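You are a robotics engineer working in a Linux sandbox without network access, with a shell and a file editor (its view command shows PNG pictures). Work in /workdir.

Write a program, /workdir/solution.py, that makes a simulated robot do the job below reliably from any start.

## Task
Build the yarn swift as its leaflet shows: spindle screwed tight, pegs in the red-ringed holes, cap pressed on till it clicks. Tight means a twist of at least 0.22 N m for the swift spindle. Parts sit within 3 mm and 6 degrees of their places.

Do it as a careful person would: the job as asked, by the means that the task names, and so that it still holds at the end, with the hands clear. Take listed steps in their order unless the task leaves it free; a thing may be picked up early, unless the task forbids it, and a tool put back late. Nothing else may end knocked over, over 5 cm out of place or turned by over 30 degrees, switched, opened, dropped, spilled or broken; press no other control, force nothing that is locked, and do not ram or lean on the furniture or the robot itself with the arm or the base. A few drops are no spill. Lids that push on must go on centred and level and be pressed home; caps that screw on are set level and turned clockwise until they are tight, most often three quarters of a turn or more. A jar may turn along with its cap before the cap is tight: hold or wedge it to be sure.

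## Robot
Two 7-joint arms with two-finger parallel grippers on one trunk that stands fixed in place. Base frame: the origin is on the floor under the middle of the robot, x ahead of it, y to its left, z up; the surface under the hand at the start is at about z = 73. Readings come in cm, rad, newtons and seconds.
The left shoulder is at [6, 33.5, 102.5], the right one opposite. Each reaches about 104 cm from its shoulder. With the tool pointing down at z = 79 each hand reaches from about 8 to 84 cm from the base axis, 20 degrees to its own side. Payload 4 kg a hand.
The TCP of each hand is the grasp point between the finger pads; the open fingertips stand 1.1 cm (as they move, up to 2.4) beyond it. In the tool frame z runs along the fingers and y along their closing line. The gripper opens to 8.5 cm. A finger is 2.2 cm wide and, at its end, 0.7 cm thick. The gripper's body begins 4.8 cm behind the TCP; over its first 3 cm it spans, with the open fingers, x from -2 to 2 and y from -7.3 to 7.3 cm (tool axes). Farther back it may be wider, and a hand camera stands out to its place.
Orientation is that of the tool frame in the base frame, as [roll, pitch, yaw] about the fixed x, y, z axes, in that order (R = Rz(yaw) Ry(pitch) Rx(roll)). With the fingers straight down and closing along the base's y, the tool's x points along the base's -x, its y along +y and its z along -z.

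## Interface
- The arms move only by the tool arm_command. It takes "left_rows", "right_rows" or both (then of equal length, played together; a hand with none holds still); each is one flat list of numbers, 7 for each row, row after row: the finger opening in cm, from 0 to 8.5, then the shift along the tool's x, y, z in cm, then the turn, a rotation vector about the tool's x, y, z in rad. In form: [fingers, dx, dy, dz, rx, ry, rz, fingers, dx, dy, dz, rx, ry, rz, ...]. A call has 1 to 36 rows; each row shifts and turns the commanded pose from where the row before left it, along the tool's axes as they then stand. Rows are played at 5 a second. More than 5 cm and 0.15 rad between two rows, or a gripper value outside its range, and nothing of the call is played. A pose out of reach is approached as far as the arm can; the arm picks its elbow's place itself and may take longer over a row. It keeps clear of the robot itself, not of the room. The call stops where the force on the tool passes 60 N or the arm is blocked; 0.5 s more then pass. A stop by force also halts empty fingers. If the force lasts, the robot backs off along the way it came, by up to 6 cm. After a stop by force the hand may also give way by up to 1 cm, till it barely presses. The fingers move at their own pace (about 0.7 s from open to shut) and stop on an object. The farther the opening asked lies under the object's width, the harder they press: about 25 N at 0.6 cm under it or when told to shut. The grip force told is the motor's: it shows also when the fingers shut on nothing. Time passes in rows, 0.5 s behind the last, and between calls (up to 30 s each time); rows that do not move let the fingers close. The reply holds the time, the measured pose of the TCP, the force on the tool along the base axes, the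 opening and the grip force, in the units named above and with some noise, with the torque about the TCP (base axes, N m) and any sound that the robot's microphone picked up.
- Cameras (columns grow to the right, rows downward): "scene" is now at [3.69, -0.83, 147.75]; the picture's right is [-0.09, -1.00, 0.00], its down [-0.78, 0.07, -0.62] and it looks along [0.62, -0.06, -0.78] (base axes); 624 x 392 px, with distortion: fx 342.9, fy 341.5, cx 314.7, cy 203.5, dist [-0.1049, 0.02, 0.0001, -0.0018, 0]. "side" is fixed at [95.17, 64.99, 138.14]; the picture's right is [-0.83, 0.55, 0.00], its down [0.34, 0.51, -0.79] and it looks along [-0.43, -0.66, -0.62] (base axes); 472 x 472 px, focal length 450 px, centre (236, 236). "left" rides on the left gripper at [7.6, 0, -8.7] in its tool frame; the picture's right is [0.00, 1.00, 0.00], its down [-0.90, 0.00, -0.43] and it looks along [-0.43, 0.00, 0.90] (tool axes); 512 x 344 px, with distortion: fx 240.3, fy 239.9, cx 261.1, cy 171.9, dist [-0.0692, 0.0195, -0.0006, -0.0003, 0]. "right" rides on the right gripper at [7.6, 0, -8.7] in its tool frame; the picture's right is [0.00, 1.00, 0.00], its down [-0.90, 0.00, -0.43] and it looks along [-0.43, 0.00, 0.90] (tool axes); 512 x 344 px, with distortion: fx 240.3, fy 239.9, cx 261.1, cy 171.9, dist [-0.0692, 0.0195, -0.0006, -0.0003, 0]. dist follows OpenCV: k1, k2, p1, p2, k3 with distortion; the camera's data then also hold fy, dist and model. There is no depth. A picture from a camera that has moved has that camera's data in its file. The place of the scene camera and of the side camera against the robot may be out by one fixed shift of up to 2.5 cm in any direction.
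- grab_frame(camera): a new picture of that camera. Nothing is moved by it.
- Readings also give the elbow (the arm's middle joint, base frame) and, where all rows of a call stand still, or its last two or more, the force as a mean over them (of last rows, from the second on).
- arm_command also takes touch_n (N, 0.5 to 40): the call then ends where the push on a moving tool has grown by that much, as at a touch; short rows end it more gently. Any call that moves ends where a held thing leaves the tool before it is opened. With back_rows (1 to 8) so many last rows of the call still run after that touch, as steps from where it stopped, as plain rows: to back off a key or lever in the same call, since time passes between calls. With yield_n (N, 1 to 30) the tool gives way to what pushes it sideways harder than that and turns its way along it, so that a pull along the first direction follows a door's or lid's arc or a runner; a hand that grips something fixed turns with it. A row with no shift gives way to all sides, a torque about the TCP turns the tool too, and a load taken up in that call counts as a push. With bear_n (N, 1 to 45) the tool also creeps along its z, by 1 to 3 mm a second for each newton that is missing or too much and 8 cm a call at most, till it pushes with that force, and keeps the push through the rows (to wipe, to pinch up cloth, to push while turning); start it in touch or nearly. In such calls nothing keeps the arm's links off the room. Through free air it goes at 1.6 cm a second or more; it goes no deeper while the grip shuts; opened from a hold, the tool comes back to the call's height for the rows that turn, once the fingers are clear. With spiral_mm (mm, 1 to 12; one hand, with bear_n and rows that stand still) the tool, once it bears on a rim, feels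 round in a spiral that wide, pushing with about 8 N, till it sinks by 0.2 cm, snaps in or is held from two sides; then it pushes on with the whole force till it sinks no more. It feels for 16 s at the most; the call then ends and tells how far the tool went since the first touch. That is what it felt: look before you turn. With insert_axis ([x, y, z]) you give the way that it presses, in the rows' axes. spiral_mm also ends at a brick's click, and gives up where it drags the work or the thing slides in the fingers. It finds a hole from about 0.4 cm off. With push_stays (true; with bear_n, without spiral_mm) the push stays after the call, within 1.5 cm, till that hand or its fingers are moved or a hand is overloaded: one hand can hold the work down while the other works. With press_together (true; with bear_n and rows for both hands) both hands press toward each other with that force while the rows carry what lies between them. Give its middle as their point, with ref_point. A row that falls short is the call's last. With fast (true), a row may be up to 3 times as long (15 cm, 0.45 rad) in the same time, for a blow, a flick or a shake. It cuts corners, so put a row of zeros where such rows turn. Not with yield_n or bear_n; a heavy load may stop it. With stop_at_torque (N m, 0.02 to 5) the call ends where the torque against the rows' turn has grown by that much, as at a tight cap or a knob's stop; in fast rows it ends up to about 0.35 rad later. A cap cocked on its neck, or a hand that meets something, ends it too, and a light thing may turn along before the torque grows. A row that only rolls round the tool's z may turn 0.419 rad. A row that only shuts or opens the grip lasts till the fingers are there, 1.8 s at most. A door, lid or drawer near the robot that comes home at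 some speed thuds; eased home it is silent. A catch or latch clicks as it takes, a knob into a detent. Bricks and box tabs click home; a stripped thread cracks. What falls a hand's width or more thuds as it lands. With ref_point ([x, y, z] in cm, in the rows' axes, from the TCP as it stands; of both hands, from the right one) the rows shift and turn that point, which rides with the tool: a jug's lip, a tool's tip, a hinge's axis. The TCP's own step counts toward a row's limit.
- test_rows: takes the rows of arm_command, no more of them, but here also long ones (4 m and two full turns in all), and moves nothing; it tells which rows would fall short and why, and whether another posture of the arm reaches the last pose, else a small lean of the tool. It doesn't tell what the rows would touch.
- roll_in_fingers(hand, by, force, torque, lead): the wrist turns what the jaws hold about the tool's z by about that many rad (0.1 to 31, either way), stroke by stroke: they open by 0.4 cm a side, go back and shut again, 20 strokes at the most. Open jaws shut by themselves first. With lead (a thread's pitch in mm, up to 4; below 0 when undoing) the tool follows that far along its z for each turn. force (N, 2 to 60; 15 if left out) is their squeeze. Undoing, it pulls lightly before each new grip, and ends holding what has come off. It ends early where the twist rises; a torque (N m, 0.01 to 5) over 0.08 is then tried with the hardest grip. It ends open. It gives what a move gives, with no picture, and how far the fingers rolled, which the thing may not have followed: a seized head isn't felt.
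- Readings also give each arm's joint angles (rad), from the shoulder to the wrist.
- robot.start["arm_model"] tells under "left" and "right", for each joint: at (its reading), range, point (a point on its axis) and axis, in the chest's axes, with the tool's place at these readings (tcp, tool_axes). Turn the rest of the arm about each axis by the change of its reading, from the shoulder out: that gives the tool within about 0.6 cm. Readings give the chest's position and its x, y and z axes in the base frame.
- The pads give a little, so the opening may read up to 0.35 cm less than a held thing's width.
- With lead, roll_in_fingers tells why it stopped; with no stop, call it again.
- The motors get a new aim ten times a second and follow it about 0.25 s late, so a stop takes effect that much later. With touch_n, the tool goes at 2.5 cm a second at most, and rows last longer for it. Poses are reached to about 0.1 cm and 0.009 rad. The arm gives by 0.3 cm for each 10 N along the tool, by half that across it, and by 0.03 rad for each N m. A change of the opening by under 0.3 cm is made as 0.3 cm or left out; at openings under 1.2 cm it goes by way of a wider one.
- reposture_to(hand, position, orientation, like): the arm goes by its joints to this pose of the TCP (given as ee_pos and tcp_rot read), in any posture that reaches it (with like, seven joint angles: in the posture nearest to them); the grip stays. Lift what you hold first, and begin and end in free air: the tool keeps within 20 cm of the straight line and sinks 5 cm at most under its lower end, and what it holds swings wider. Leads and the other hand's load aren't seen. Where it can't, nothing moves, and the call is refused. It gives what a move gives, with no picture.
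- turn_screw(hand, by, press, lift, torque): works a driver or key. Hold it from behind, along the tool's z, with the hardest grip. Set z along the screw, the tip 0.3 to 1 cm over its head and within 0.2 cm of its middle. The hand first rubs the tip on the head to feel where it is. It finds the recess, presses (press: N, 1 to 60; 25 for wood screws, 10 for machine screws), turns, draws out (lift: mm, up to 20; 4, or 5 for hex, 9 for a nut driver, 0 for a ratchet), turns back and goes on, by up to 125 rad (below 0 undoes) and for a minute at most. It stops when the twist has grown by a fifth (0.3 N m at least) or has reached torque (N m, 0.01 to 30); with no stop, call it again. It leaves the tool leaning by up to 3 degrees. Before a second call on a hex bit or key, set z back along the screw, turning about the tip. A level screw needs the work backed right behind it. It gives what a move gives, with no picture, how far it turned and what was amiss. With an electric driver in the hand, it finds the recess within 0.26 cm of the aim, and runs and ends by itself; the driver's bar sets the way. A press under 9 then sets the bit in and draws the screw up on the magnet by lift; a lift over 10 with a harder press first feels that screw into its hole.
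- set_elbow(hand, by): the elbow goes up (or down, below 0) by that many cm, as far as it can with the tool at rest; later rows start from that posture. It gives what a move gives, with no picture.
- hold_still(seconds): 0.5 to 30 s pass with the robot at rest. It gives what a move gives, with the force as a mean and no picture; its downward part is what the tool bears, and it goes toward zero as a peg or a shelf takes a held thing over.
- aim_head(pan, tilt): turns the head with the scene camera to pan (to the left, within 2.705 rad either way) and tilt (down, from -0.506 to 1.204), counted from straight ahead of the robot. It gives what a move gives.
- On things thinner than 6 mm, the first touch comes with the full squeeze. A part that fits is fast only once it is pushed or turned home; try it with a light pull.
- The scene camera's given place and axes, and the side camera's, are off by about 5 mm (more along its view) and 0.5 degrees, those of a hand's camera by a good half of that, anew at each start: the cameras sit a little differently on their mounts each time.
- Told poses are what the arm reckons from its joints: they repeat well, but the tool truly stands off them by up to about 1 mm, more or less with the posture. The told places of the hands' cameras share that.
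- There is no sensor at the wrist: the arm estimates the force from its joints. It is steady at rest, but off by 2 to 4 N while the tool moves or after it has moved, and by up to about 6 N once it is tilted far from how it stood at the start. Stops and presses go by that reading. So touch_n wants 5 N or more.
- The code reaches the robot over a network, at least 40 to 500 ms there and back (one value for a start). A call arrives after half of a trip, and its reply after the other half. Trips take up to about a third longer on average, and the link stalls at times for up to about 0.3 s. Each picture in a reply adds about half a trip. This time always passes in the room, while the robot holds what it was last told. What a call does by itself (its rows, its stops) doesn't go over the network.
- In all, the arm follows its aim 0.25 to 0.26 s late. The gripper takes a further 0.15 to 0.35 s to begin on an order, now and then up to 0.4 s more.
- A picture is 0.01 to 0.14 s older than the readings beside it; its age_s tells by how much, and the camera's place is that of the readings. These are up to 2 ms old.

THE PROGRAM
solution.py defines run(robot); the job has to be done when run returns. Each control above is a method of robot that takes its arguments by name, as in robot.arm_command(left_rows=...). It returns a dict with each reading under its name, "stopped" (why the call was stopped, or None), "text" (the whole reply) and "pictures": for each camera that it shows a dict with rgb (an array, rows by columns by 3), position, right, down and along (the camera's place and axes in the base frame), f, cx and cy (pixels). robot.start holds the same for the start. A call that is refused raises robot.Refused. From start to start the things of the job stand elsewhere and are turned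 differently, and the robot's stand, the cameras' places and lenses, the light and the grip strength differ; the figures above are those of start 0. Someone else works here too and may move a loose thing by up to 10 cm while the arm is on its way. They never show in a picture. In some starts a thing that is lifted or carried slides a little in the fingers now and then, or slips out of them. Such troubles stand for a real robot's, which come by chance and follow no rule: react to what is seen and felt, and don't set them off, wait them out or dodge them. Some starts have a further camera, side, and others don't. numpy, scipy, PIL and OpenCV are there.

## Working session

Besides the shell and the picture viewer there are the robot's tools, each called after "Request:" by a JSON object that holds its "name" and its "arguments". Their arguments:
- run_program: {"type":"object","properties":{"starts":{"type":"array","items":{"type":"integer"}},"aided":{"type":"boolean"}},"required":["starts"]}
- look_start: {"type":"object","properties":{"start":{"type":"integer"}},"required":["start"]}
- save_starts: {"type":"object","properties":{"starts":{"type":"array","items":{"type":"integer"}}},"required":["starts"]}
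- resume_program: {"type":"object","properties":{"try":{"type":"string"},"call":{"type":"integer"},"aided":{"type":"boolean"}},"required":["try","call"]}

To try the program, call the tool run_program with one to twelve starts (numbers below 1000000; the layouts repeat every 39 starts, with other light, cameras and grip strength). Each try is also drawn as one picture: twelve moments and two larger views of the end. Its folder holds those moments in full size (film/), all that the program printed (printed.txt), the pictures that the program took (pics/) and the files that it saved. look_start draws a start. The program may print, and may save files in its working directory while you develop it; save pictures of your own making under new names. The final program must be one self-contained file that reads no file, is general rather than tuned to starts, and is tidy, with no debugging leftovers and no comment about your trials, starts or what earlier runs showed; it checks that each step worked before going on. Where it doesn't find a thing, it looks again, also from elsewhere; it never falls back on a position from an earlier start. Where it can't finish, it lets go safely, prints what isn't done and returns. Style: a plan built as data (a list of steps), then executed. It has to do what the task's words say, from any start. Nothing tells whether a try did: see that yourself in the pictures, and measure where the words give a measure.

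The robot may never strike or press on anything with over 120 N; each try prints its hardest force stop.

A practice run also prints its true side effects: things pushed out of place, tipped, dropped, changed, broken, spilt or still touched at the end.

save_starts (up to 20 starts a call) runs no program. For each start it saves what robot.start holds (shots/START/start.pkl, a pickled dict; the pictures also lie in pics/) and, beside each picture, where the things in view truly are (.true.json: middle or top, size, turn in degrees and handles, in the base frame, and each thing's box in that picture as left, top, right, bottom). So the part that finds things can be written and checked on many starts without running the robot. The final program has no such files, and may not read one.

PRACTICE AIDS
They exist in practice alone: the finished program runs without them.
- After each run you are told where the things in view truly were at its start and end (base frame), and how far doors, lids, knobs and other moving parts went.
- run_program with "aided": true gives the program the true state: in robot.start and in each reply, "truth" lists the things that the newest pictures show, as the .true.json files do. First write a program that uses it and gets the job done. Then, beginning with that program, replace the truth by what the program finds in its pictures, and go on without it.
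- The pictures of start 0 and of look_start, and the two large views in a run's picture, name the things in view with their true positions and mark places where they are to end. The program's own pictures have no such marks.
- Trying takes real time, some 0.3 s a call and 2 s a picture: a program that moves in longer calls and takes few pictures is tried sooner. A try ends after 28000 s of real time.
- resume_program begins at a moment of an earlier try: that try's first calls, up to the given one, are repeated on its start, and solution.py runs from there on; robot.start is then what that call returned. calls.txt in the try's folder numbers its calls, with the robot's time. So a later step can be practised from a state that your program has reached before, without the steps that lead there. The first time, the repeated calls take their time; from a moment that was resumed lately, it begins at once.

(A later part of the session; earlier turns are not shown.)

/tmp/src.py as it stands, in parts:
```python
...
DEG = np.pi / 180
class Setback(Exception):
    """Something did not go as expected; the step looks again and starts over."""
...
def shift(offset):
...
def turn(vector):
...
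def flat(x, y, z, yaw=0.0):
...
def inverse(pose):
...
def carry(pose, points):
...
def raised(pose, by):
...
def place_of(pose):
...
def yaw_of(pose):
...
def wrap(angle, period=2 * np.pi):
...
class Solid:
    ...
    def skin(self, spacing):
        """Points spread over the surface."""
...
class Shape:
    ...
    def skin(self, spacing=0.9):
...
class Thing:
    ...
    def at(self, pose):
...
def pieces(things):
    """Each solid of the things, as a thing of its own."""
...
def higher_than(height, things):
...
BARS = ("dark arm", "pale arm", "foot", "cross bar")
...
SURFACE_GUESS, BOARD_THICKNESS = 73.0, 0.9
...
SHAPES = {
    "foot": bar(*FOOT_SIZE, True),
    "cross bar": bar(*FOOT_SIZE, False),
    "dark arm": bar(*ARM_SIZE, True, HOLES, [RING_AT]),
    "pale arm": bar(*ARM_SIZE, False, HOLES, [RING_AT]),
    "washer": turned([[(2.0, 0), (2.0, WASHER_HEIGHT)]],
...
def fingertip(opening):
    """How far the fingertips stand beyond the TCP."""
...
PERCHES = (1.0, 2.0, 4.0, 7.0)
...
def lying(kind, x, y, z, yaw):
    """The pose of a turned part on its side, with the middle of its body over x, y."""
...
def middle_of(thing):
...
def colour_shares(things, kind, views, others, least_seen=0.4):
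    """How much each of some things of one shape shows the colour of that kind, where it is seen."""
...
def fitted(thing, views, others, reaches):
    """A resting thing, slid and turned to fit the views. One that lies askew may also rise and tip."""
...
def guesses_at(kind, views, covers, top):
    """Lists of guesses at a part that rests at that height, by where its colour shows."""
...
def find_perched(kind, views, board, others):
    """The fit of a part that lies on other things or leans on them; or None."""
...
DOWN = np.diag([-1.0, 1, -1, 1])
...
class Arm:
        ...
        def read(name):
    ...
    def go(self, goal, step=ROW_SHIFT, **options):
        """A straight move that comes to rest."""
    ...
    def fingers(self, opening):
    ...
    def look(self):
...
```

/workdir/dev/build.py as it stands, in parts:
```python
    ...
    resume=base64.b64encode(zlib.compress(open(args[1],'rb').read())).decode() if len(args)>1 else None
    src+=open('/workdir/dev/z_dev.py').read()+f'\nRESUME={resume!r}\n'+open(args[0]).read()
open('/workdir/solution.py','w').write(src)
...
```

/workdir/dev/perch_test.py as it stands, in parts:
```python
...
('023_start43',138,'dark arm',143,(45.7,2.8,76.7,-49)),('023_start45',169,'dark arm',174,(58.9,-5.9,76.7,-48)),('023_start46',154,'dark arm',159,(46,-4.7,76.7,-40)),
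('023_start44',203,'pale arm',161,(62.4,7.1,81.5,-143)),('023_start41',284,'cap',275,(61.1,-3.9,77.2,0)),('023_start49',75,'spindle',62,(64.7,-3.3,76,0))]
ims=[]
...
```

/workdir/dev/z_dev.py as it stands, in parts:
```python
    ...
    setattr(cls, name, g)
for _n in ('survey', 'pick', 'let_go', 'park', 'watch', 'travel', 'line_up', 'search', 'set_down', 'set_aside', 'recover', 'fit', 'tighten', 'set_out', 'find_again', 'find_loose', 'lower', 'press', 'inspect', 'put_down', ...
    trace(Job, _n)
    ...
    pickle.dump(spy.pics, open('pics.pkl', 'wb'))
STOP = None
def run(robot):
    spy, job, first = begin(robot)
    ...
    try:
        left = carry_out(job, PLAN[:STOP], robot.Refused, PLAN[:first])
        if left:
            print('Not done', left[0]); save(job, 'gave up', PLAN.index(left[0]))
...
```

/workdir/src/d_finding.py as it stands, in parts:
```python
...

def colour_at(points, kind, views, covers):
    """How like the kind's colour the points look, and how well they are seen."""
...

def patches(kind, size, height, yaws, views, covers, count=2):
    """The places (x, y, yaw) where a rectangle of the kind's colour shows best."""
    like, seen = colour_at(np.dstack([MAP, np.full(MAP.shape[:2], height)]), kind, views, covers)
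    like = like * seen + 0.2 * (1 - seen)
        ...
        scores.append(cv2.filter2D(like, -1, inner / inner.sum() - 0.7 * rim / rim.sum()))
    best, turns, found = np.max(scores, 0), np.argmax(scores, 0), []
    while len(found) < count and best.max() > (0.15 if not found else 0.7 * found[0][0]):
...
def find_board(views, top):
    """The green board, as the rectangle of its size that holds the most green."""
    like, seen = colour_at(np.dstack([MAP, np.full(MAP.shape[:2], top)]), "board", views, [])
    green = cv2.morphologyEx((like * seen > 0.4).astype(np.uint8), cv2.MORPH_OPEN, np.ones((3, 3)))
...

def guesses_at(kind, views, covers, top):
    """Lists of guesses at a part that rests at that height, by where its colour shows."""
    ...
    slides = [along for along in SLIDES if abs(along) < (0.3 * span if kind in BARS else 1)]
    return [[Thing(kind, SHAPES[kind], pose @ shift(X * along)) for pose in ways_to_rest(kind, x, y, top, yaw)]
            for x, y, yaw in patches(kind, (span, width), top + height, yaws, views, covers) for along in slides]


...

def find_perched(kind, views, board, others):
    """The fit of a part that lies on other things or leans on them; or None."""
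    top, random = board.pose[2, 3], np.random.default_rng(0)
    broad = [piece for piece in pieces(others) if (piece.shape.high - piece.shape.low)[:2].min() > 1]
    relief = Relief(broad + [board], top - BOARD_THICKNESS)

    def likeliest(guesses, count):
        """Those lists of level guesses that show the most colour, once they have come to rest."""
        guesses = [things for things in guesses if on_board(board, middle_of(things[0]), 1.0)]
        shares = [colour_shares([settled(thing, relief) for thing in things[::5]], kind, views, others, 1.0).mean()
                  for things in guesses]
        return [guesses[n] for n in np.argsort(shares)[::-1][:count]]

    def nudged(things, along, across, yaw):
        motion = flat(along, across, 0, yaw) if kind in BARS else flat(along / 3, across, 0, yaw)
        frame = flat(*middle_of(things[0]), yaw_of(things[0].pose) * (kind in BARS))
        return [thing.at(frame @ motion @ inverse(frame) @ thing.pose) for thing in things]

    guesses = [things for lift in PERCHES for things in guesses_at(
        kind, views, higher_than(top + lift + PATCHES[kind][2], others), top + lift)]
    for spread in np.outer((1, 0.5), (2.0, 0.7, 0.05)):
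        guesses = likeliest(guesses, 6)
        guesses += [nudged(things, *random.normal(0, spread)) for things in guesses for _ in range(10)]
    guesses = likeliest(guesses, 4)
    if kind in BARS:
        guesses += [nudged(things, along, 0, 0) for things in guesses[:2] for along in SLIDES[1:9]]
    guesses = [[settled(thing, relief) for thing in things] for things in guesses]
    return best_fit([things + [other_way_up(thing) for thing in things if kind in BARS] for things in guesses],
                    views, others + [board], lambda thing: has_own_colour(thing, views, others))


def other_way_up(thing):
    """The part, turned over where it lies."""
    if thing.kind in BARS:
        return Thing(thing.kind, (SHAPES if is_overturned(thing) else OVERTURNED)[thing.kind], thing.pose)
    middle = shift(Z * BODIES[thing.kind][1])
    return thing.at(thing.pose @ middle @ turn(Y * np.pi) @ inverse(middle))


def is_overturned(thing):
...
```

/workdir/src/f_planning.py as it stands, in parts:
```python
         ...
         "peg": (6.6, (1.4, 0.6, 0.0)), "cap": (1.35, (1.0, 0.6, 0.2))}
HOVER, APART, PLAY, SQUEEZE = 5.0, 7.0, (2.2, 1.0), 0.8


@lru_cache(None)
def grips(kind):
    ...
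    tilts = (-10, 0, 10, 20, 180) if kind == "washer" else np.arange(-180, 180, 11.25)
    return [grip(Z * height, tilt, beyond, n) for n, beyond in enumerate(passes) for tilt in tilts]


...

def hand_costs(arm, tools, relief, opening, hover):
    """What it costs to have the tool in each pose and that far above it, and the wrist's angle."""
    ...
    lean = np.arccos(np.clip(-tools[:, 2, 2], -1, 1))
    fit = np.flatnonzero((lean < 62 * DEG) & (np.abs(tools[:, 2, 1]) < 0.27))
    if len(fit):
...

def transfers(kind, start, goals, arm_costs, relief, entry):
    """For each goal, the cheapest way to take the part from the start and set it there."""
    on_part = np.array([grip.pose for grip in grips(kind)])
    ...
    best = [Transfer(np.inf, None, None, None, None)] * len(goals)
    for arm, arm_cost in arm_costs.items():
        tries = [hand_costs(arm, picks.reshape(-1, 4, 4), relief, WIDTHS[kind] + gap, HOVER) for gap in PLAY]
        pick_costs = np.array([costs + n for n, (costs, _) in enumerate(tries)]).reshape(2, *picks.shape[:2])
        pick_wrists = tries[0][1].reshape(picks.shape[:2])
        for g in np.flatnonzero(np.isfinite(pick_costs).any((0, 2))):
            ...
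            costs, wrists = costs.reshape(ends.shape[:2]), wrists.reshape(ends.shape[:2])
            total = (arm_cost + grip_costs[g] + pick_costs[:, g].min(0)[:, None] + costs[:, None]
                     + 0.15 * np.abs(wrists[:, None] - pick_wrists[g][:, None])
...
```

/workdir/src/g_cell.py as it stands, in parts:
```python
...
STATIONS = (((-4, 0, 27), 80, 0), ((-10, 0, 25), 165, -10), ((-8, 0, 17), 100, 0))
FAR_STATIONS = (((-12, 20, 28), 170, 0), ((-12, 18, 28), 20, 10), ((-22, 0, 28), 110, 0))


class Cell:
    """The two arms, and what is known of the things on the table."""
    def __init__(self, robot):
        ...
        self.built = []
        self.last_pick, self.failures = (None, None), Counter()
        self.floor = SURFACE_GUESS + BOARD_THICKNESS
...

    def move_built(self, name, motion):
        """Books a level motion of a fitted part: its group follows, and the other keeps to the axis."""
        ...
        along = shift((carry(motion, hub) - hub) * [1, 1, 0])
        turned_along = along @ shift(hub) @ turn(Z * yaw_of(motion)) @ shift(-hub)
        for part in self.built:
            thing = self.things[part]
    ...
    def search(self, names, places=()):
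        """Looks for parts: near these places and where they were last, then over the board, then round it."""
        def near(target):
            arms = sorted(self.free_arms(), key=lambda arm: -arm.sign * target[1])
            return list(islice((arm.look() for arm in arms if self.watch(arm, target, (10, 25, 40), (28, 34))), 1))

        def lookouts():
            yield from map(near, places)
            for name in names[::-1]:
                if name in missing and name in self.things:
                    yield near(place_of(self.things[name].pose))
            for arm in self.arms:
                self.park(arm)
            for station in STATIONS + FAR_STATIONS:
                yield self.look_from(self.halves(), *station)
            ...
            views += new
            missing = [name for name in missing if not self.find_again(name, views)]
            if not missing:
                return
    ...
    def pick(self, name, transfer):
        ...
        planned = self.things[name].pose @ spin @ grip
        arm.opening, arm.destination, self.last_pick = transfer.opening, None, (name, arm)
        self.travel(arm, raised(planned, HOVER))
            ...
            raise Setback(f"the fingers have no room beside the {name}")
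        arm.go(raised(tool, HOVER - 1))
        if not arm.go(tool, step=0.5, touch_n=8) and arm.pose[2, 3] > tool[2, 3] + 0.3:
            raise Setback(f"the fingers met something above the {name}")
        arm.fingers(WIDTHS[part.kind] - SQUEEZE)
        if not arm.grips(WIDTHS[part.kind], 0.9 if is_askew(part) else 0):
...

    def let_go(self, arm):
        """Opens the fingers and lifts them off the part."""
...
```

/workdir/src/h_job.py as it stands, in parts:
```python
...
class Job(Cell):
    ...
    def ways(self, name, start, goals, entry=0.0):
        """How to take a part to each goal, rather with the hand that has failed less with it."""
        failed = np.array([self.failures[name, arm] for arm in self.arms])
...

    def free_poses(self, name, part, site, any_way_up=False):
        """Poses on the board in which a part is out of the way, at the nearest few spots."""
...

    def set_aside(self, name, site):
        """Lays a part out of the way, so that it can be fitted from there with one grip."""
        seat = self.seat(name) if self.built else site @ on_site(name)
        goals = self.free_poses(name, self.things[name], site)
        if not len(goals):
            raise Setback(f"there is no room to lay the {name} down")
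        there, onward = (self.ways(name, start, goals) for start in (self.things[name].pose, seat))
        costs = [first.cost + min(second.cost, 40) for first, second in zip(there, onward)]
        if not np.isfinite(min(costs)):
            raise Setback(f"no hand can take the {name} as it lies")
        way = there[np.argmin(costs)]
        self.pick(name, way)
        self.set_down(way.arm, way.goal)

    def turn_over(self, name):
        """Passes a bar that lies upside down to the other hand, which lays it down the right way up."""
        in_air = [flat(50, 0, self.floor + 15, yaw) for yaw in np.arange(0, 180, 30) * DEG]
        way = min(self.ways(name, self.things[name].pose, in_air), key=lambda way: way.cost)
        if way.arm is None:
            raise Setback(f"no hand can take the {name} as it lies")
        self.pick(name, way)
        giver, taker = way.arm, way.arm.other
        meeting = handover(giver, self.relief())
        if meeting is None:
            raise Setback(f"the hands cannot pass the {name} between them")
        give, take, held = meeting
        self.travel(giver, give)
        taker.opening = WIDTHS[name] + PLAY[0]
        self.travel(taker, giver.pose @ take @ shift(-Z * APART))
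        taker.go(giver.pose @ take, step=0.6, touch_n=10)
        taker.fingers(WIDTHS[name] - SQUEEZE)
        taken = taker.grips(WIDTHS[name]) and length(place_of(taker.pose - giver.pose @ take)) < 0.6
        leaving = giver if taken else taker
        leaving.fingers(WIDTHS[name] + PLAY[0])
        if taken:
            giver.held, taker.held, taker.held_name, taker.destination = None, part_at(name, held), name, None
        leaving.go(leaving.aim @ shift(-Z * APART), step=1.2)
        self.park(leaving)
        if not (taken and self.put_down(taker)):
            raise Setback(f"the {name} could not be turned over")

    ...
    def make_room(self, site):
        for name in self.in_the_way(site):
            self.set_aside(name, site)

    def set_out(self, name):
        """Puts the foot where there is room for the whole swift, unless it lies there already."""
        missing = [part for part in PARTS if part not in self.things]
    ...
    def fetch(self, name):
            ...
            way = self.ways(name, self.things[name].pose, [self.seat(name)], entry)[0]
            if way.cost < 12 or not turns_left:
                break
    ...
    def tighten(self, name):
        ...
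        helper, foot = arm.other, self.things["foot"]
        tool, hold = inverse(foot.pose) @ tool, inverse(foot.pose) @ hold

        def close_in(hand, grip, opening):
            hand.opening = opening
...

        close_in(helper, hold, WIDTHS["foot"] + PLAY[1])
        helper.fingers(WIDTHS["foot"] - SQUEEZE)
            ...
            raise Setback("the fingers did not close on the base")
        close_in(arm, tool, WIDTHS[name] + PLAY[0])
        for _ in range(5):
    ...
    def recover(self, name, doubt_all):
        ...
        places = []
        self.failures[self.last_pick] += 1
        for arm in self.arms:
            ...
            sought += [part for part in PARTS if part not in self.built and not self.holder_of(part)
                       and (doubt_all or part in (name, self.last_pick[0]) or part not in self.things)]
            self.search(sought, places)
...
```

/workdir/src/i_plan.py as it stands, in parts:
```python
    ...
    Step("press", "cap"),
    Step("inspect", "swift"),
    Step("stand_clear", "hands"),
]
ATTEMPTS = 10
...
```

View /tmp/m.png

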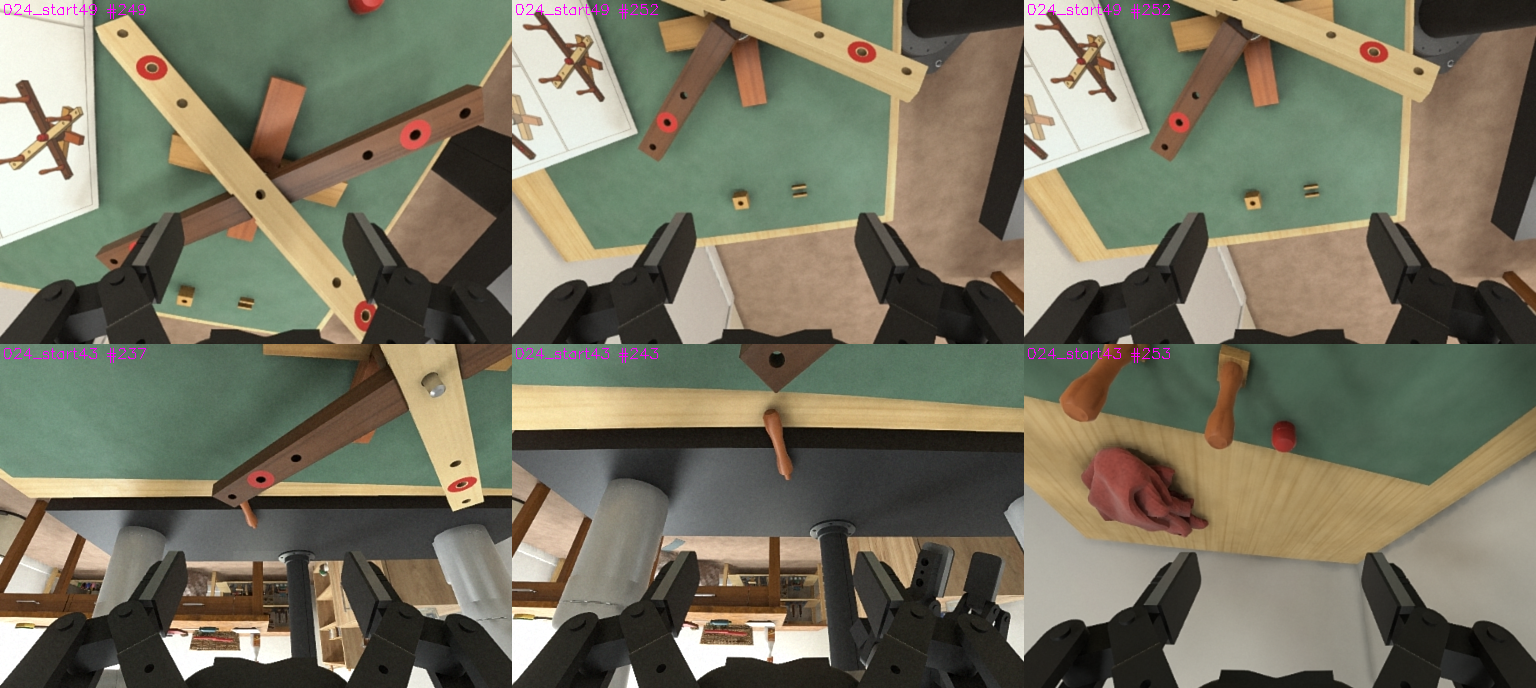

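```bash
cd /workdir && ls runs/024_start49/*.pkl | tr '\n' ' ' | sed 's/runs.024_start49.//g'; cat > /tmp/t.py <<'EOF'
exec(open('/workdir/dev/lib.py').read())
run,name='024_start49','pale arm'
cell,S=job_from(run,362); cell.things.pop(name,None)
calls=[p['call'] for p in pics(run) if p['call']>=247]
others=cell.all_but('board'); _bf=best_fit
for n in (1,5):
    views=[pic(run,c,S) for c in calls[:n]]
    fits=[fitted(Thing(name,SHAPES[name],flat(60,0.9,82,-31*DEG)@turn([a,b,0])@shift(-Z*.8)),views,cell.all_but(),(12,4,3,2)) for a in(-.3,0.01,.3) for b in (-.2,-.1,0,.1,.2)]
    F=max(fits,key=lambda f:f.merit); print(n,middle_of(F.thing),F.thing.pose[2,:3],yaw_of(F.thing.pose)/DEG,F[1:],colour_shares([F.thing],name,views,others,1.0))
    def best_fit(guesses,*a):
        for g in guesses[:4]: print('    ',middle_of(g[0]).round(1),round(yaw_of(g[0].pose)/DEG),g[0].pose[2,:3].round(2),colour_shares(g[:1],name,views,others,1.0))
    find_perched(name,views,cell.things['board'],others)
    for lift in PERCHES: print('   lift',lift,[(middle_of(g[0]).round(1),round(yaw_of(g[0].pose)/DEG)) for g in guesses_at(name,views,higher_than(73.9+lift+1.6,others),73.9+lift)[::15]])
EOF
OMP_NUM_THREADS=1 python3 /tmp/t.py
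```

```text
pics.pkl state_118.pkl state_137.pkl state_14.pkl state_147.pkl state_186.pkl state_196.pkl state_235.pkl state_245.pkl state_26.pkl state_35.pkl state_360.pkl state_68.pkl state_80.pkl Traceback (most recent call last):
  File "/tmp/t.py", line 3, in <module>
    cell,S=job_from(run,362); cell.things.pop(name,None)
           ~~~~~~~~^^^^^^^^^
  File "<string>", line 64, in job_from
  File "<string>", line 45, in st
FileNotFoundError: [Errno 2] No such file or directory: '/workdir/runs/024_start49/state_362.pkl'
```

```bash
cd /workdir && sed -i 's/run,362/run,360/' /tmp/t.py; OMP_NUM_THREADS=1 python3 /tmp/t.py
```

```text
1 [59.443  0.881 82.476] [-0.197  0.277  0.941] -34.506642431098136 (np.float64(0.3382838776511034), np.float64(155.44144178068203), np.float64(17.788094014807953)) [0.347]
     [49.6 12.8 78.5] 133 [-0.23 -0.26  0.94] [0.644]
     [49.7 12.5 78.5] 133 [-0.23 -0.26  0.94] [0.624]
     [49.7 12.5 78.4] 132 [-0.23  0.04  0.97] [0.624]
     [49.6 12.8 78.5] 133 [-0.23 -0.26  0.94] [0.623]
   lift 1.0 [(array([48.5, 15. , 75.7]), 138), (array([53. , 11. , 75.7]), 138)]
   lift 2.0 [(array([55.5,  8. , 76.7]), 138), (array([53. , 10.5, 76.7]), 138)]
   lift 4.0 [(array([55.5,  7. , 78.7]), 138), (array([58. ,  4.5, 78.7]), 138)]
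   lift 7.0 [(array([56.5,  4. , 81.7]), 138), (array([59. ,  2. , 81.7]), 138)]
5 [59.945  0.965 81.967] [-0.335 -0.204  0.92 ] -31.267164467122942 (np.float64(0.33338131266724974), np.float64(358.48492551109365), np.float64(39.843125793989785)) [0.375]
     [96.9 24.9 84.1] 45 [-0.53 -0.02  0.85] [0.357]
     [97.2 23.8 84.9] 42 [-0.56 -0.02  0.83] [0.34]
     [96.1 24.9 84. ] 46 [-0.53 -0.02  0.85] [0.32]
     [96.6 25.1 84.3] 48 [-0.54  0.01  0.84] [0.31]
   lift 1.0 [(array([59. , 34.5, 75.7]), 0), (array([65. , 34.5, 75.7]), 178)]
   lift 2.0 [(array([59.5, 33.5, 76.7]), 0), (array([56.5, 33.5, 76.7]), 0)]
   lift 4.0 [(array([113. ,  38.5,  78.7]), 49), (array([103. ,  27. ,  78.7]), 49)]
   lift 7.0 [(array([101.5,  29. ,  81.7]), 49), (array([108.5,  37.5,  81.7]), 52)]
```

```bash
cd /workdir && cat > /tmp/t.py <<'EOF'
exec(open('/workdir/dev/lib.py').read())
run,name='024_start49','pale arm'
cell,S=job_from(run,360); cell.things.pop(name,None)
calls=[p['call'] for p in pics(run) if p['call']>=247]
others=cell.all_but('board')
views=[pic(run,c,S) for c in calls[:5]]
fits=[fitted(Thing(name,SHAPES[name],flat(60,0.9,82,-31*DEG)@turn([0,b,0])@turn([a,0,0])@shift(-Z*.8)),views[:2],cell.all_but(),(12,4,3,2)) for a in(-.9,-.6,-.3,0.01,.3,.6,.9) for b in np.arange(-.42,.43,.06)]
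F=max(fits,key=lambda f:f.merit); print(middle_of(F.thing),F.thing.pose[2,:3],yaw_of(F.thing.pose)/DEG,F[1:],F.thing.skin()[:,2].min(),[colour_shares([F.thing],name,v,others,1.0) for v in (views[:1],views)])
mont([draw(v,[F.thing],cell.all_but(),scale=2,crop=False) for v in views[:2]],'/tmp/m.png',2,0.7)
EOF
OMP_NUM_THREADS=1 python3 /tmp/t.py
```

```text
[60.01   0.944 81.946] [-0.337  0.641  0.689] -31.27207766356312 (np.float64(0.847136620963343), np.float64(590.3695111493538), np.float64(423.6730443497361)) 73.86684518317998 [array([0.356], dtype=float32), array([0.376], dtype=float32)]
```

View /tmp/m.png

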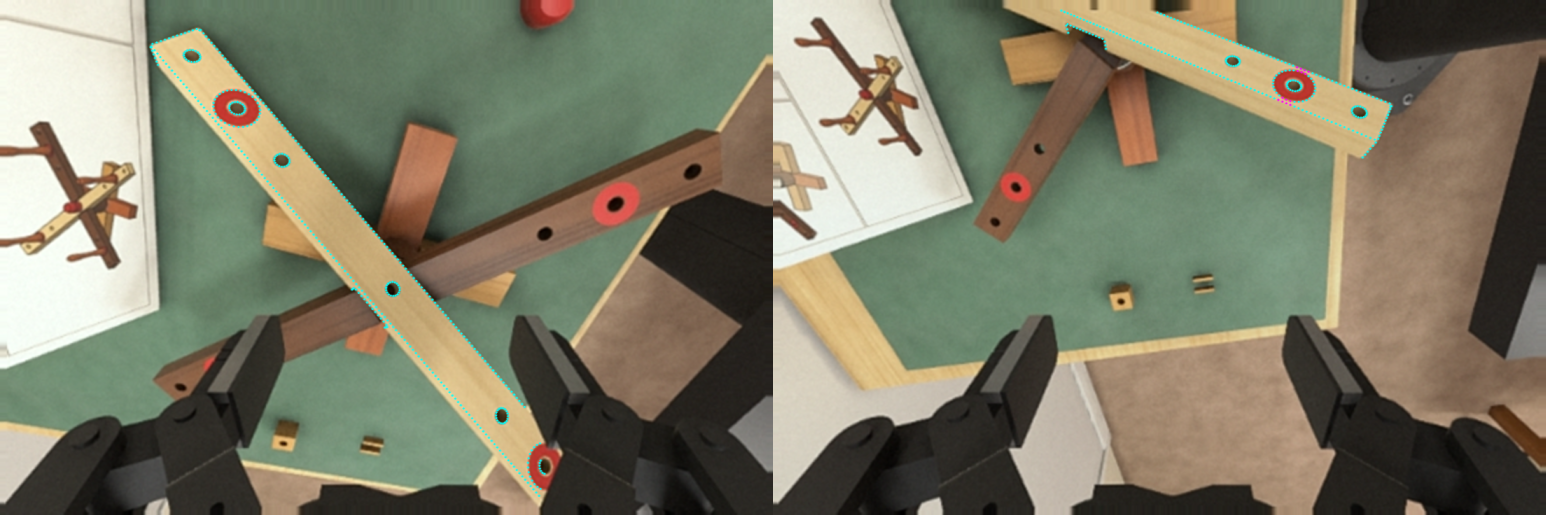

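```bash
cd /workdir && cat > /tmp/e.py <<'EOF'
exec(open('dev/ed.py').read())
sub('d_finding.py','def patches(kind, size, height, yaws, views, covers, count=2):','def patches(kind, size, height, yaws, views, covers, count=2, within=True):')
sub('d_finding.py','best, turns, found = np.max(scores, 0), np.argmax(scores, 0), []','best, turns, found = np.max(scores, 0) * within, np.argmax(scores, 0), []')
sub('d_finding.py','def guesses_at(kind, views, covers, top):','def guesses_at(kind, views, covers, top, within=True):')
sub('d_finding.py','''    return [[Thing(kind, SHAPES[kind], pose @ shift(X * along)) for pose in ways_to_rest(kind, x, y, top, yaw)]
            for x, y, yaw in patches(kind, (span, width), top + height, yaws, views, covers) for along in slides]
''','''    places = patches(kind, (span, width), top + height, yaws, views, covers, within=within)
    return [[Thing(kind, SHAPES[kind], pose @ shift(X * along)) for pose in ways_to_rest(kind, x, y, top, yaw)]
            for x, y, yaw in places for along in slides]
''')
sub('d_finding.py','''def colour_at(points''','''def map_at(height):
    return np.dstack([MAP, np.full(MAP.shape[:2], height)])


def colour_at(points''')
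sub('d_finding.py','np.dstack([MAP, np.full(MAP.shape[:2], height)]), kind','map_at(height), kind')
sub('d_finding.py','np.dstack([MAP, np.full(MAP.shape[:2], top)]), "board"','map_at(top), "board"')
between('d_finding.py','def find_perched','def other_way_up','''def find_perched(kind, views, board, others):
    """The fit of a part that lies on other things or leans on them; or None."""
    top, random = board.pose[2, 3], np.random.default_rng(len(views))
    broad = [piece for piece in pieces(others) if (piece.shape.high - piece.shape.low)[:2].min() > 1]
    relief, within = Relief(broad + [board], top - BOARD_THICKNESS), on_board(board, map_at(top), 1.0)

    def scored(guesses):
        """Lists of level guesses, with how much colour they show once they have come to rest."""
        return [(colour_shares([settled(thing, relief) for thing in things[::5]], kind, views, others, 1.0).mean()
                 * on_board(board, middle_of(things[0])), things) for things in guesses]

    def nudged(things, along, across, yaw):
        frame = flat(*middle_of(things[0]), yaw_of(things[0].pose))
        motion = frame @ flat(along, across, 0, yaw) @ inverse(frame)
        return [thing.at(motion @ thing.pose) for thing in things]

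    guesses = []
    for lift in PERCHES:
        best = scored(guesses_at(kind, views, higher_than(top + lift + PATCHES[kind][2], others), top + lift, within))
        for spread in np.outer((1, 0.6, 0.3), (3.0, 1.2, 0.1) if kind in BARS else (0.8, 0.8, 0.15)):
            best = sorted(best, key=lambda row: -row[0])[:3]
            best += scored(nudged(things, *random.normal(0, spread)) for _, things in best for _ in range(7))
        guesses += sorted(best, key=lambda row: -row[0])[:1]
    guesses = [things for _, things in sorted(guesses, key=lambda row: -row[0])]
    if kind in BARS:
        guesses += [nudged(things, along, 0, 0) for along in SLIDES[1:9] for things in guesses[:2]]
    guesses = [[settled(thing, relief) for thing in things] for things in guesses]
    if kind in BARS:
        guesses = [[bar, other_way_up(bar)] + [rolled(bar, by) for by in (-0.6, -0.3, 0.3, 0.6) if is_askew(bar)]
                   for bar, in guesses]
    return best_fit(guesses, views, others + [board], lambda thing: has_own_colour(thing, views, others))


def rolled(bar, by):
    middle = shift(Z * bar.shape.high[2] / 2)
    return bar.at(bar.pose @ middle @ turn(X * by) @ inverse(middle))


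''')
s=open('dev/perch_test.py').read()
s=s.replace("(64.7,-3.3,76,0))]","(64.7,-3.3,76,0)),('024_start49',360,'pale arm',247,(60,0.9,82,-31))]")
open('dev/perch_test.py','w').write(s)
EOF
python3 /tmp/e.py; export OMP_NUM_THREADS=1; (python3 dev/perch_test.py 0 1 2 3 4 > /tmp/o1 2>&1 &  python3 dev/perch_test.py 5 6 7 8 9 > /tmp/o2 2>&1; wait); cat /tmp/o1 /tmp/o2 | sed 's/level.*|//'
```

```text
022_start71 cross bar truth None
  1  perched [64.   7.1 75.4] yaw -1 z [ 0.01 -0.28  0.96] ov 0 sh 0.88 m 107 (5s)
  3  perched [64.   7.1 75.4] yaw -1 z [-0.   -0.28  0.96] ov 0 sh 0.90 m 114 (6s)
  7  perched [64.   7.  75.4] yaw -1 z [-0.   -0.28  0.96] ov 0 sh 0.83 m 224 (8s)
023_start40 cross bar truth (55.7, 17.7, 76.2, 31)
  1  perched [55.8 17.7 76.1] yaw 31 z [-0.01  0.19  0.98] ov 0 sh 0.96 m 122 (5s)
  3  perched [55.8 17.7 76.2] yaw 31 z [-0.01  0.2   0.98] ov 0 sh 0.87 m 279 (6s)
  7  perched [55.8 17.7 76.2] yaw 31 z [-0.01  0.2   0.98] ov 0 sh 0.84 m 428 (8s)
023_start42 dark arm truth (54.2, -12.3, 76.7, -38)
  1  perched [ 54.1 -12.3  76.7] yaw 142 z [ 0. -0.  1.] ov 0 sh 0.92 m 440 (7s)
  3  perched [ 54.2 -12.3  76.6] yaw 142 z [ 0. -0.  1.] ov 0 sh 0.87 m 555 (8s)
  7  perched [ 54.2 -12.3  76.6] yaw 142 z [ 0. -0.  1.] ov 0 sh 0.85 m 1266 (10s)
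023_start43 dark arm truth (45.7, 2.8, 76.7, -49)
  1  perched [43.   5.9 76.7] yaw 131 z [ 0. -0.  1.] ov 1 sh 0.61 m 59 (16s)
  3  perched [45.6  2.8 76.7] yaw 131 z [-0.  0.  1.] ov 1 sh 0.87 m 376 (8s)
  7  perched [45.6  2.8 76.7] yaw 131 z [-0.  0.  1.] ov 1 sh 0.84 m 632 (10s)
023_start45 dark arm truth (58.9, -5.9, 76.7, -48)
  1  perched [58.9 -5.9 76.7] yaw 132 z [-0.  0.  1.] ov 1 sh 0.93 m 365 (10s)
  3  perched [58.9 -5.9 76.7] yaw 132 z [-0.  0.  1.] ov 1 sh 0.92 m 553 (8s)
  7  perched [58.9 -5.9 76.7] yaw 132 z [ 0. -0.  1.] ov 1 sh 0.86 m 933 (11s)
023_start46 dark arm truth (46, -4.7, 76.7, -40)
  1  perched [46.  -4.8 76.6] yaw 140 z [ 0. -0.  1.] ov 1 sh 0.82 m 145 (6s)
  3  perched [45.9 -4.8 76.6] yaw 140 z [-0.  0.  1.] ov 1 sh 0.83 m 262 (10s)
  7  perched [46.  -4.8 76.6] yaw 140 z [-0.  0.  1.] ov 1 sh 0.83 m 764 (11s)
023_start44 pale arm truth (62.4, 7.1, 81.5, -143)
  1  perched [62.5  7.2 81.4] yaw 37 z [0.28 0.22 0.94] ov 0 sh 0.93 m 266 (7s)
  3  perched None (24s)
  7  perched [62.5  7.1 81.4] yaw 37 z [0.28 0.22 0.94] ov 0 sh 0.89 m 851 (19s)
023_start41 cap truth (61.1, -3.9, 77.2, 0)
  1  perched [61.4 -6.8 76.8] yaw 76 z [-0.47  0.84  0.26] ov 0 sh 0.72 m 10 (6s)
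  3  perched [61.  -4.  77.1] yaw 172 z [ 0.14  0.99 -0.  ] ov 0 sh 0.72 m 28 (9s)
  7  perched [61.  -4.  77.1] yaw 172 z [ 0.13  0.99 -0.  ] ov 0 sh 0.72 m 29 (7s)
023_start49 spindle truth (64.7, -3.3, 76, 0)
  1  perched [64.7 -3.8 75.8] yaw 175 z [-0.09 -1.   -0.  ] ov 0 sh 0.65 m 26 (9s)
  3  perched [64.7 -3.3 76. ] yaw 163 z [-0.07 -1.   -0.06] ov 0 sh 0.67 m 48 (11s)
  7  perched [64.8 -3.4 75.9] yaw 166 z [-0.05 -1.   -0.06] ov 0 sh 0.61 m 103 (14s)
024_start49 pale arm truth (60, 0.9, 82, -31)
  1  perched [48.8 13.7 79.3] yaw 132 z [0.59 0.68 0.44] ov 0 sh 0.82 m 292 (7s)
  3  perched [57.1  3.6 81.3] yaw 150 z [ 0.5   0.86 -0.04] ov 0 sh 0.71 m 151 (21s)
  7  perched [60.   0.9 81.9] yaw 149 z [-0.13 -0.7   0.7 ] ov 0 sh 0.85 m 765 (12s)
```

```bash
cd /workdir && cat > /tmp/e.py <<'EOF'
exec(open('dev/ed.py').read())
between('g_cell.py','''        def near(target):''','''            for arm in self.arms:
                self.park(arm)
            for station''','''        def near(target):
            for arm in sorted(self.free_arms(), key=lambda arm: -arm.sign * target[1]):
                if self.watch(arm, target, (10, 25, 40), (28, 34)):
                    yield [arm.look()]

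        def lookouts():
            for place in places:
                yield from near(place)
            for name in names[::-1]:
                if name in missing and name in self.things:
                    yield from takewhile(lambda _: name in missing, near(place_of(self.things[name].pose)))
''')
sub('g_cell.py','''                    yield from takewhile(lambda _: name in missing, near(place_of(self.things[name].pose)))
''','''                    yield from near(place_of(self.things[name].pose))
''')
sub('g_cell.py','''            missing = [name for name in missing if not self.find_again(name, views)]
''','''            # One view does not tell well how far off a thing lies, unless it lies level.
            missing = [name for name in missing if not self.find_again(name, views)
                       or len(views) == 1 and is_askew(self.things[name])]
''')
# memory of failed picks
sub('g_cell.py','self.last_pick, self.failures = (None, None), Counter()','self.last_pick, self.failed_picks = Pick(None, None, None), []')
sub('g_cell.py','''class Cell:''','''Pick = namedtuple("Pick", "name arm tool")


class Cell:''')
sub('g_cell.py','''((-22, 0, 28), 110, 0))


Pick''','''((-22, 0, 28), 110, 0))
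Pick''')
sub('g_cell.py','transfer.opening, None, (name, arm)','transfer.opening, None, Pick(name, arm, planned)')
sub('h_job.py','self.failures[self.last_pick] += 1','self.failed_picks.append(self.last_pick)')
sub('h_job.py','self.last_pick[0]','self.last_pick.name')
between('h_job.py','''        """How to take a part to each goal, rather''','    def free_poses','''        """How to take a part to each goal, rather not with a hand or from a side that has failed."""
        failed = {arm: [pick.tool for pick in self.failed_picks if pick[:2] == (name, arm)] for arm in self.arms}
        return transfers(kind_of(name), start, goals, failed, self.relief(name), entry)

''')
sub('f_planning.py','def transfers(kind, start, goals, arm_costs, relief, entry):\n    """For each goal, the cheapest way to take the part from the start and set it there."""',
'''def transfers(kind, start, goals, failed, relief, entry):
    """For each goal, the cheapest way to take the part from the start and set it there.

    failed holds, for each arm, the poses of its tool in which it has failed to take the part.
    """''')
sub('f_planning.py','''    for arm, arm_cost in arm_costs.items():
        tries = [hand_costs(arm, picks.reshape(-1, 4, 4), relief, WIDTHS[kind] + gap, HOVER) for gap in PLAY]
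        pick_costs = np.array([costs + n for n, (costs, _) in enumerate(tries)]).reshape(2, *picks.shape[:2])
''','''    roll = MOST_ROLL + (abs(start[2, 1]) / 2 if kind in BARS else 0)
    for arm, failures in failed.items():
        tries = [hand_costs(arm, picks.reshape(-1, 4, 4), relief, WIDTHS[kind] + gap, HOVER, roll) for gap in PLAY]
        pick_costs = np.array([costs + n for n, (costs, _) in enumerate(tries)]).reshape(2, *picks.shape[:2])
        for tool in failures[-3:]:
            pick_costs += 0.5 + 2.5 * np.exp(-4 * ((picks - tool)[..., :3, 2] ** 2).sum(-1))
''')
sub('f_planning.py','total = (arm_cost + grip_costs[g]','total = (grip_costs[g]')
sub('f_planning.py','def hand_costs(arm, tools, relief, opening, hover):','def hand_costs(arm, tools, relief, opening, hover, roll=MOST_ROLL):')
sub('f_planning.py','(np.abs(tools[:, 2, 1]) < 0.27))','(np.abs(tools[:, 2, 1]) < roll))')
sub('f_planning.py','(lean < 62 * DEG)','(lean < MOST_LEAN)')
sub('f_planning.py','HOVER, APART, PLAY, SQUEEZE = 5.0, 7.0, (2.2, 1.0), 0.8\n','HOVER, APART, PLAY, SQUEEZE = 5.0, 7.0, (2.2, 1.0), 0.8\nMOST_LEAN, MOST_ROLL = 62 * DEG, 0.27\n')
# pegs by the other end
sub('f_planning.py','''    return [grip(Z * height, tilt, beyond, n) for n, beyond in enumerate(passes) for tilt in tilts]
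''','''    found = [grip(Z * height, tilt, beyond, n) for n, beyond in enumerate(passes) for tilt in tilts]
    if kind == "peg":
        found += [grip(Z * 0.7, tilt, 0.3, LAST_RESORT) for tilt in tilts if abs(tilt) > 40]
    return found
''')
sub('f_planning.py','MOST_LEAN, MOST_ROLL = 62 * DEG, 0.27\n','MOST_LEAN, MOST_ROLL = 62 * DEG, 0.27\n# A part that would cost more than this to fit from where it lies is laid down anew first.\nLAST_RESORT = 12\n')
sub('h_job.py','way.cost < 12','way.cost < LAST_RESORT')
# closing in, shared
between('h_job.py','''        def close_in(hand''','''        close_in(helper''','')
sub('h_job.py','''        tool, hold = inverse(foot.pose) @ tool, inverse(foot.pose) @ hold

        close_in(helper, hold,''','''        tool, hold = inverse(foot.pose) @ tool, inverse(foot.pose) @ hold
        self.close_in(helper, "foot", hold,''')
sub('h_job.py','        close_in(arm, tool,','        self.close_in(arm, "foot", tool,')
sub('g_cell.py','''    def let_go(self, arm):''','''    def close_in(self, arm, name, grip, opening):
        """Lowers the open fingers to a pose that is given against a fitted part."""
        arm.opening = opening
        self.travel(arm, raised(self.things[name].pose @ grip, HOVER))
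        if not self.locate(name, [arm.look()]):
            raise Setback(f"the {name} is not where it was")
        self.sink(arm, name, self.things[name].pose @ grip)

    def sink(self, arm, name, tool):
        arm.go(raised(tool, HOVER - 1))
        if not arm.go(tool, step=0.5, touch_n=8) and arm.pose[2, 3] > tool[2, 3] + 0.3:
            raise Setback(f"the fingers met something above the {name}")

    def let_go(self, arm):''')
sub('g_cell.py','''        arm.go(raised(tool, HOVER - 1))
        if not arm.go(tool, step=0.5, touch_n=8) and arm.pose[2, 3] > tool[2, 3] + 0.3:
            raise Setback(f"the fingers met something above the {name}")
        arm.fingers(WIDTHS[part.kind] - SQUEEZE)''','''        self.sink(arm, name, tool)
        arm.fingers(WIDTHS[part.kind] - SQUEEZE)''')
sub('g_cell.py','''        turned_along = along @ shift(hub) @ turn(Z * yaw_of(motion)) @ shift(-hub)
''','''        turned_along = along @ self.about_hub(yaw_of(motion))
''')
sub('g_cell.py','''    def move_built(self''','''    def about_hub(self, angle):
        hub = place_of(self.things["foot"].pose)
        return shift(hub) @ turn(Z * angle) @ shift(-hub)

    def move_built(self''')
between('h_job.py','    def set_aside(','    def turn_over(','''    def set_aside(self, name, site):
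        """Lays a part out of the way, so that it can be fitted from there with one grip."""
        if "dark arm" in self.built:
            self.uncover(name)
        seat = self.seat(name) if self.built else site @ on_site(name)
        goals = self.free_poses(name, self.things[name], site)
        if not len(goals):
            raise Setback(f"there is no room to lay the {name} down")
        there, onward = (self.ways(name, start, goals) for start in (self.things[name].pose, seat))
        costs = [first.cost + min(second.cost, 40) for first, second in zip(there, onward)]
        if not np.isfinite(min(costs)):
            raise Setback(f"no hand can take the {name} as it lies")
        way = there[np.argmin(costs)]
        self.pick(name, way)
        self.set_down(way.arm, way.goal)

    def can_swing(self, angle):
        """Whether the swift's arms pass all else as they turn by that angle."""
        relief = self.relief(*self.built)
        points = np.vstack([self.things[name].skin() for name in ROTOR if name in self.built])
        return all(relief.clear(carry(self.about_hub(part * angle), points), 0.8) for part in np.linspace(0.1, 1, 20))

    def swing(self, angle):
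        """Turns the swift's arms on the spindle by that angle, with the open fingers as a fork."""
        rotor, reach, opening = self.things["dark arm"].pose, 8.5, WIDTHS["dark arm"] + PLAY[1]
        forks = np.array([turn(Z * end * DEG) @ shift([reach, 0, 0.4]) @ turn(Y * tilt * DEG) @ DOWN
                          @ turn(Z * roll) @ shift(-Z * fingertip(opening)) for tilt in (0, -15) for roll in (0, np.pi)
                          for end in range(0, 360, 90 if "pale arm" in self.built else 180)])
        whole = angle + np.copysign(PLAY[1] / 2 / (reach + 1.1), angle)
        plans = []
        for arm in self.arms:
            costs, wrists = hand_costs(arm, rotor @ forks, self.relief(*ROTOR[:2]), opening, HOVER)
            ends, last = hand_costs(arm, self.about_hub(whole) @ rotor @ forks, self.relief(*self.built), opening, HOVER)
            costs += ends + 0.1 * np.abs(wrists - arm.joints[6]) + np.abs(last - wrists)
            plans.append((costs.min(), arm, forks[costs.argmin()]))
        cost, arm, fork = min(plans, key=lambda plan: plan[0])
        if not (np.isfinite(cost) and self.can_swing(angle)):
            raise Setback("the swift's arms cannot be turned")
        self.close_in(arm, "dark arm", fork, opening)
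        arc = [self.about_hub(part) @ arm.aim for part in np.linspace(0, whole, int(abs(whole) / 0.03) + 3)]
        turned_through = play({arm: arc + arc[-1:]}, touch_n=10)
        self.move_built("dark arm", self.about_hub(angle) if turned_through else arm.pose @ inverse(arc[0]))
        arm.go(raised(arm.aim, HOVER), step=1.2)
        if not self.locate("dark arm", [arm.look()]):
            raise Setback("the swift's arms are not where they were turned to")

    def uncover(self, name):
        """Swings the swift's arms aside, if they keep the hands from a part."""
        def cost(angle):
            self.move_built("dark arm", self.about_hub(angle))
            way = self.ways(name, self.things[name].pose, [raised(self.things[name].pose, 20)])[0]
            self.move_built("dark arm", self.about_hub(-angle))
            return way.cost + 5 * abs(angle)

        if np.isinf(cost(0)):
            costs = {angle: cost(angle) for angle in np.array([20, -20, 35, -35, 50, -50]) * DEG if self.can_swing(angle)}
            if np.isinf(min(costs.values(), default=np.inf)):
                raise Setback(f"no hand can take the {name} as it lies")
            self.swing(min(costs, key=costs.get))

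    def square(self, _):
        """Turns the swift's arms to where the leaflet shows them against the base, if they have left it."""
        for tries_left in (2, 1, 0):
            off = wrap(yaw_of(self.seat("dark arm")) - yaw_of(self.things["dark arm"].pose), np.pi)
            if abs(off) < 3.5 * DEG:
                return
            if tries_left:
                self.swing(off)
        raise Setback("the swift's arms do not stay where they are turned to")

''')
sub('h_job.py','''            self.set_aside(name, site)
        if way.arm is None:''','''            self.set_aside(name, site)
            if "dark arm" in self.built:
                self.square(name)
        if way.arm is None:''')
sub('i_plan.py','''    Step("inspect", "swift"),
''','''    Step("inspect", "swift"),
    Step("square", "arms"),
''')
sub('/workdir/dev/z_dev.py',"'turn_over', 'shove'):","'turn_over', 'swing', 'uncover'):")
EOF
python3 /tmp/e.py; cat > /tmp/t.py <<'EOF'
exec(open('/workdir/dev/lib.py').read())
for run,name in [('024_start45','peg 4'),('024_start44','peg 1'),('023_start47','peg 1'),('023_start41','cap')]:
    call=max(int(f.split('_')[-1][:-4]) for f in glob.glob(f'runs/{run}/state_*.pkl'))
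    cell,S=job_from(run,call)
    name=[n for n in PARTS if n not in cell.built][0]
    if name=='cap': cell.things[name]=part_at('cap',lying('cap',61.1,-4,75.85,81*DEG))
    t=time.time(); P=cell.things[name].pose
    w=cell.ways(name,P,[raised(P,20)])[0]; print(run,name,middle_of(cell.things[name]).round(1),'hub',place_of(cell.things['foot'].pose).round(1),'now',round(w.cost,1),f'{time.time()-t:.1f}s')
    for a in np.array([20,-20,35,-35,50,-50])*DEG:
        ok=cell.can_swing(a); cell.move_built('dark arm',cell.about_hub(a)); w=cell.ways(name,P,[raised(P,20)])[0]; cell.move_built('dark arm',cell.about_hub(-a)); print('   ',round(a/DEG),ok,round(w.cost,1),end='')
    print()
EOF
OMP_NUM_THREADS=1 python3 /tmp/t.py
```

```text
024_start45 peg 4 [ 53.9 -16.1  74.7] hub [62.9 -2.7 73.9] now inf 0.4s
    20 True inf    -20 True 3.0    35 True 9.9    -35 True 1.8    50 True 1.3    -50 True 3.8
024_start44 peg 1 [57.3 12.5 74.7] hub [63.   4.8 73.8] now inf 0.3s
    20 True 15.7    -20 True inf    35 True 12.3    -35 True inf    50 True 14.3    -50 True 12.3
023_start47 peg 1 [ 71.9 -16.7  74.7] hub [55.6  0.8 73.8] now inf 0.3s
    20 True 2.7    -20 True 5.9    35 True 1.6    -35 True 1.4    50 True 1.4    -50 True 1.6
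023_start41 cap [61.1 -4.1 77.1] hub [61.5  4.2 73.9] now 4.5 0.5s
    20 True inf    -20 True inf    35 True inf    -35 True inf    50 True inf    -50 True inf
```

```bash
cd /workdir && python3 - <<'EOF'
exec(open('dev/ed.py').read())
sub('/workdir/dev/z_dev.py',"""    try:
        left = carry_out""","""    try:
        if RECOVER: job.recover(PLAN[first].part, False)
        left = carry_out""")
sub('/workdir/dev/z_dev.py',"STOP = None\n","STOP = RECOVER = None\n")
EOF
echo "ATTEMPTS = 5; RECOVER = True" > dev/x4.py; grep "=== dropped" runs/024_start45/log.txt runs/024_start44/log.txt runs/023_start45/log.txt runs/023_start46/log.txt runs/024_start43/log.txt; python3 dev/build.py dev/x4.py runs/024_start45/state_234.pkl
```

```text
runs/024_start45/log.txt:=== dropped peg 1 at call 161
runs/024_start45/log.txt:=== dropped peg 4 at call 234
runs/024_start44/log.txt:=== dropped peg 1 at call 172
runs/023_start45/log.txt:=== dropped cross bar at call 34
runs/023_start45/log.txt:=== dropped spindle at call 76
runs/023_start45/log.txt:=== dropped washer at call 155
runs/023_start45/log.txt:=== dropped dark arm at call 169
runs/023_start46/log.txt:=== dropped washer at call 139
runs/023_start46/log.txt:=== dropped dark arm at call 154
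runs/024_start43/log.txt:=== dropped dark arm at call 131
runs/024_start43/log.txt:=== dropped pale arm at call 181
runs/024_start43/log.txt:=== dropped peg 1 at call 232
2428 lines
```

Request:
{"name": "resume_program", "arguments": {"try": "024_start45", "call": 234}}

```text
start 45: the program ran to its end; ended at 914 s after 132 calls; force stops 0; side effects: none; picture: runs/025_start45/film.png
truly, at the start (base frame, cm): swift foot middle [59.6, -9.9, 74.9], turned 116.0 degrees; short cross bar middle [65.0, 17.5, 74.9], turned 0.0 degrees; white nylon washer middle [58.4, 27.4, 74.9], turned -90.0 degrees; dark swift arm middle [48.5, 14.4, 74.7], turned -90.0 degrees; pale swift arm middle [48.6, -29.6, 74.7], turned -90.0 degrees; skein peg middle [63.6, -32.6, 78.9], turned -90.0 degrees; skein peg middle [63.6, -41.6, 78.9], turned -90.0 degrees; skein peg middle [71.6, -32.5, 78.9], turned -90.0 degrees; skein peg middle [71.6, -41.5, 78.9], turned -90.0 degrees; swift spindle middle [60.3, 33.9, 76.0], turned 3.0 degrees; red spindle cap middle [60.8, -23.0, 75.2], turned 68.0 degrees; green work board middle [72.5, -7.5, 74.4], turned -90.0 degrees
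truly, at the end (base frame, cm): swift foot middle [63.0, -2.7, 74.9], turned 90.0 degrees; short cross bar middle [63.0, -2.7, 74.9], turned 0.0 degrees; white nylon washer middle [63.1, -2.7, 79.5], turned -101.0 degrees; dark swift arm middle [63.1, -2.7, 80.5], turned -48.0 degrees; pale swift arm middle [63.1, -2.7, 80.5], turned -137.0 degrees; skein peg middle [72.4, -13.2, 84.7], turned -99.0 degrees; skein peg middle [53.7, 7.7, 84.7], turned -60.0 degrees; skein peg middle [73.2, 6.9, 84.7], turned -77.0 degrees; skein peg middle [52.9, -12.3, 84.7], turned -96.0 degrees; swift spindle middle [63.0, -2.7, 78.4], turned 155.0 degrees; red spindle cap middle [63.0, -2.7, 82.8], turned 73.0 degrees; red jumper middle [62.5, -67.4, 75.3], its own corners (two of the hem, then the upper outer ends) [[59.4, -61.2, 73.3], [71.4, -76.1, 73.3], [62.9, -74.6, 76.5], [59.7, -65.5, 73.1]], the middle of its top edge [68.8, -67.4, 73.4], 18% lying open
peg 4 (fit): the fingers have no room beside the peg 4
peg 4 (fit): the peg 4 lies the other way round
peg 4 (fit): the right hand did not get there (stopped in row 12 (right hand): the held thing left the tool; the commanded pose is now the measured one)
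sim time 914.0 calls 366
```

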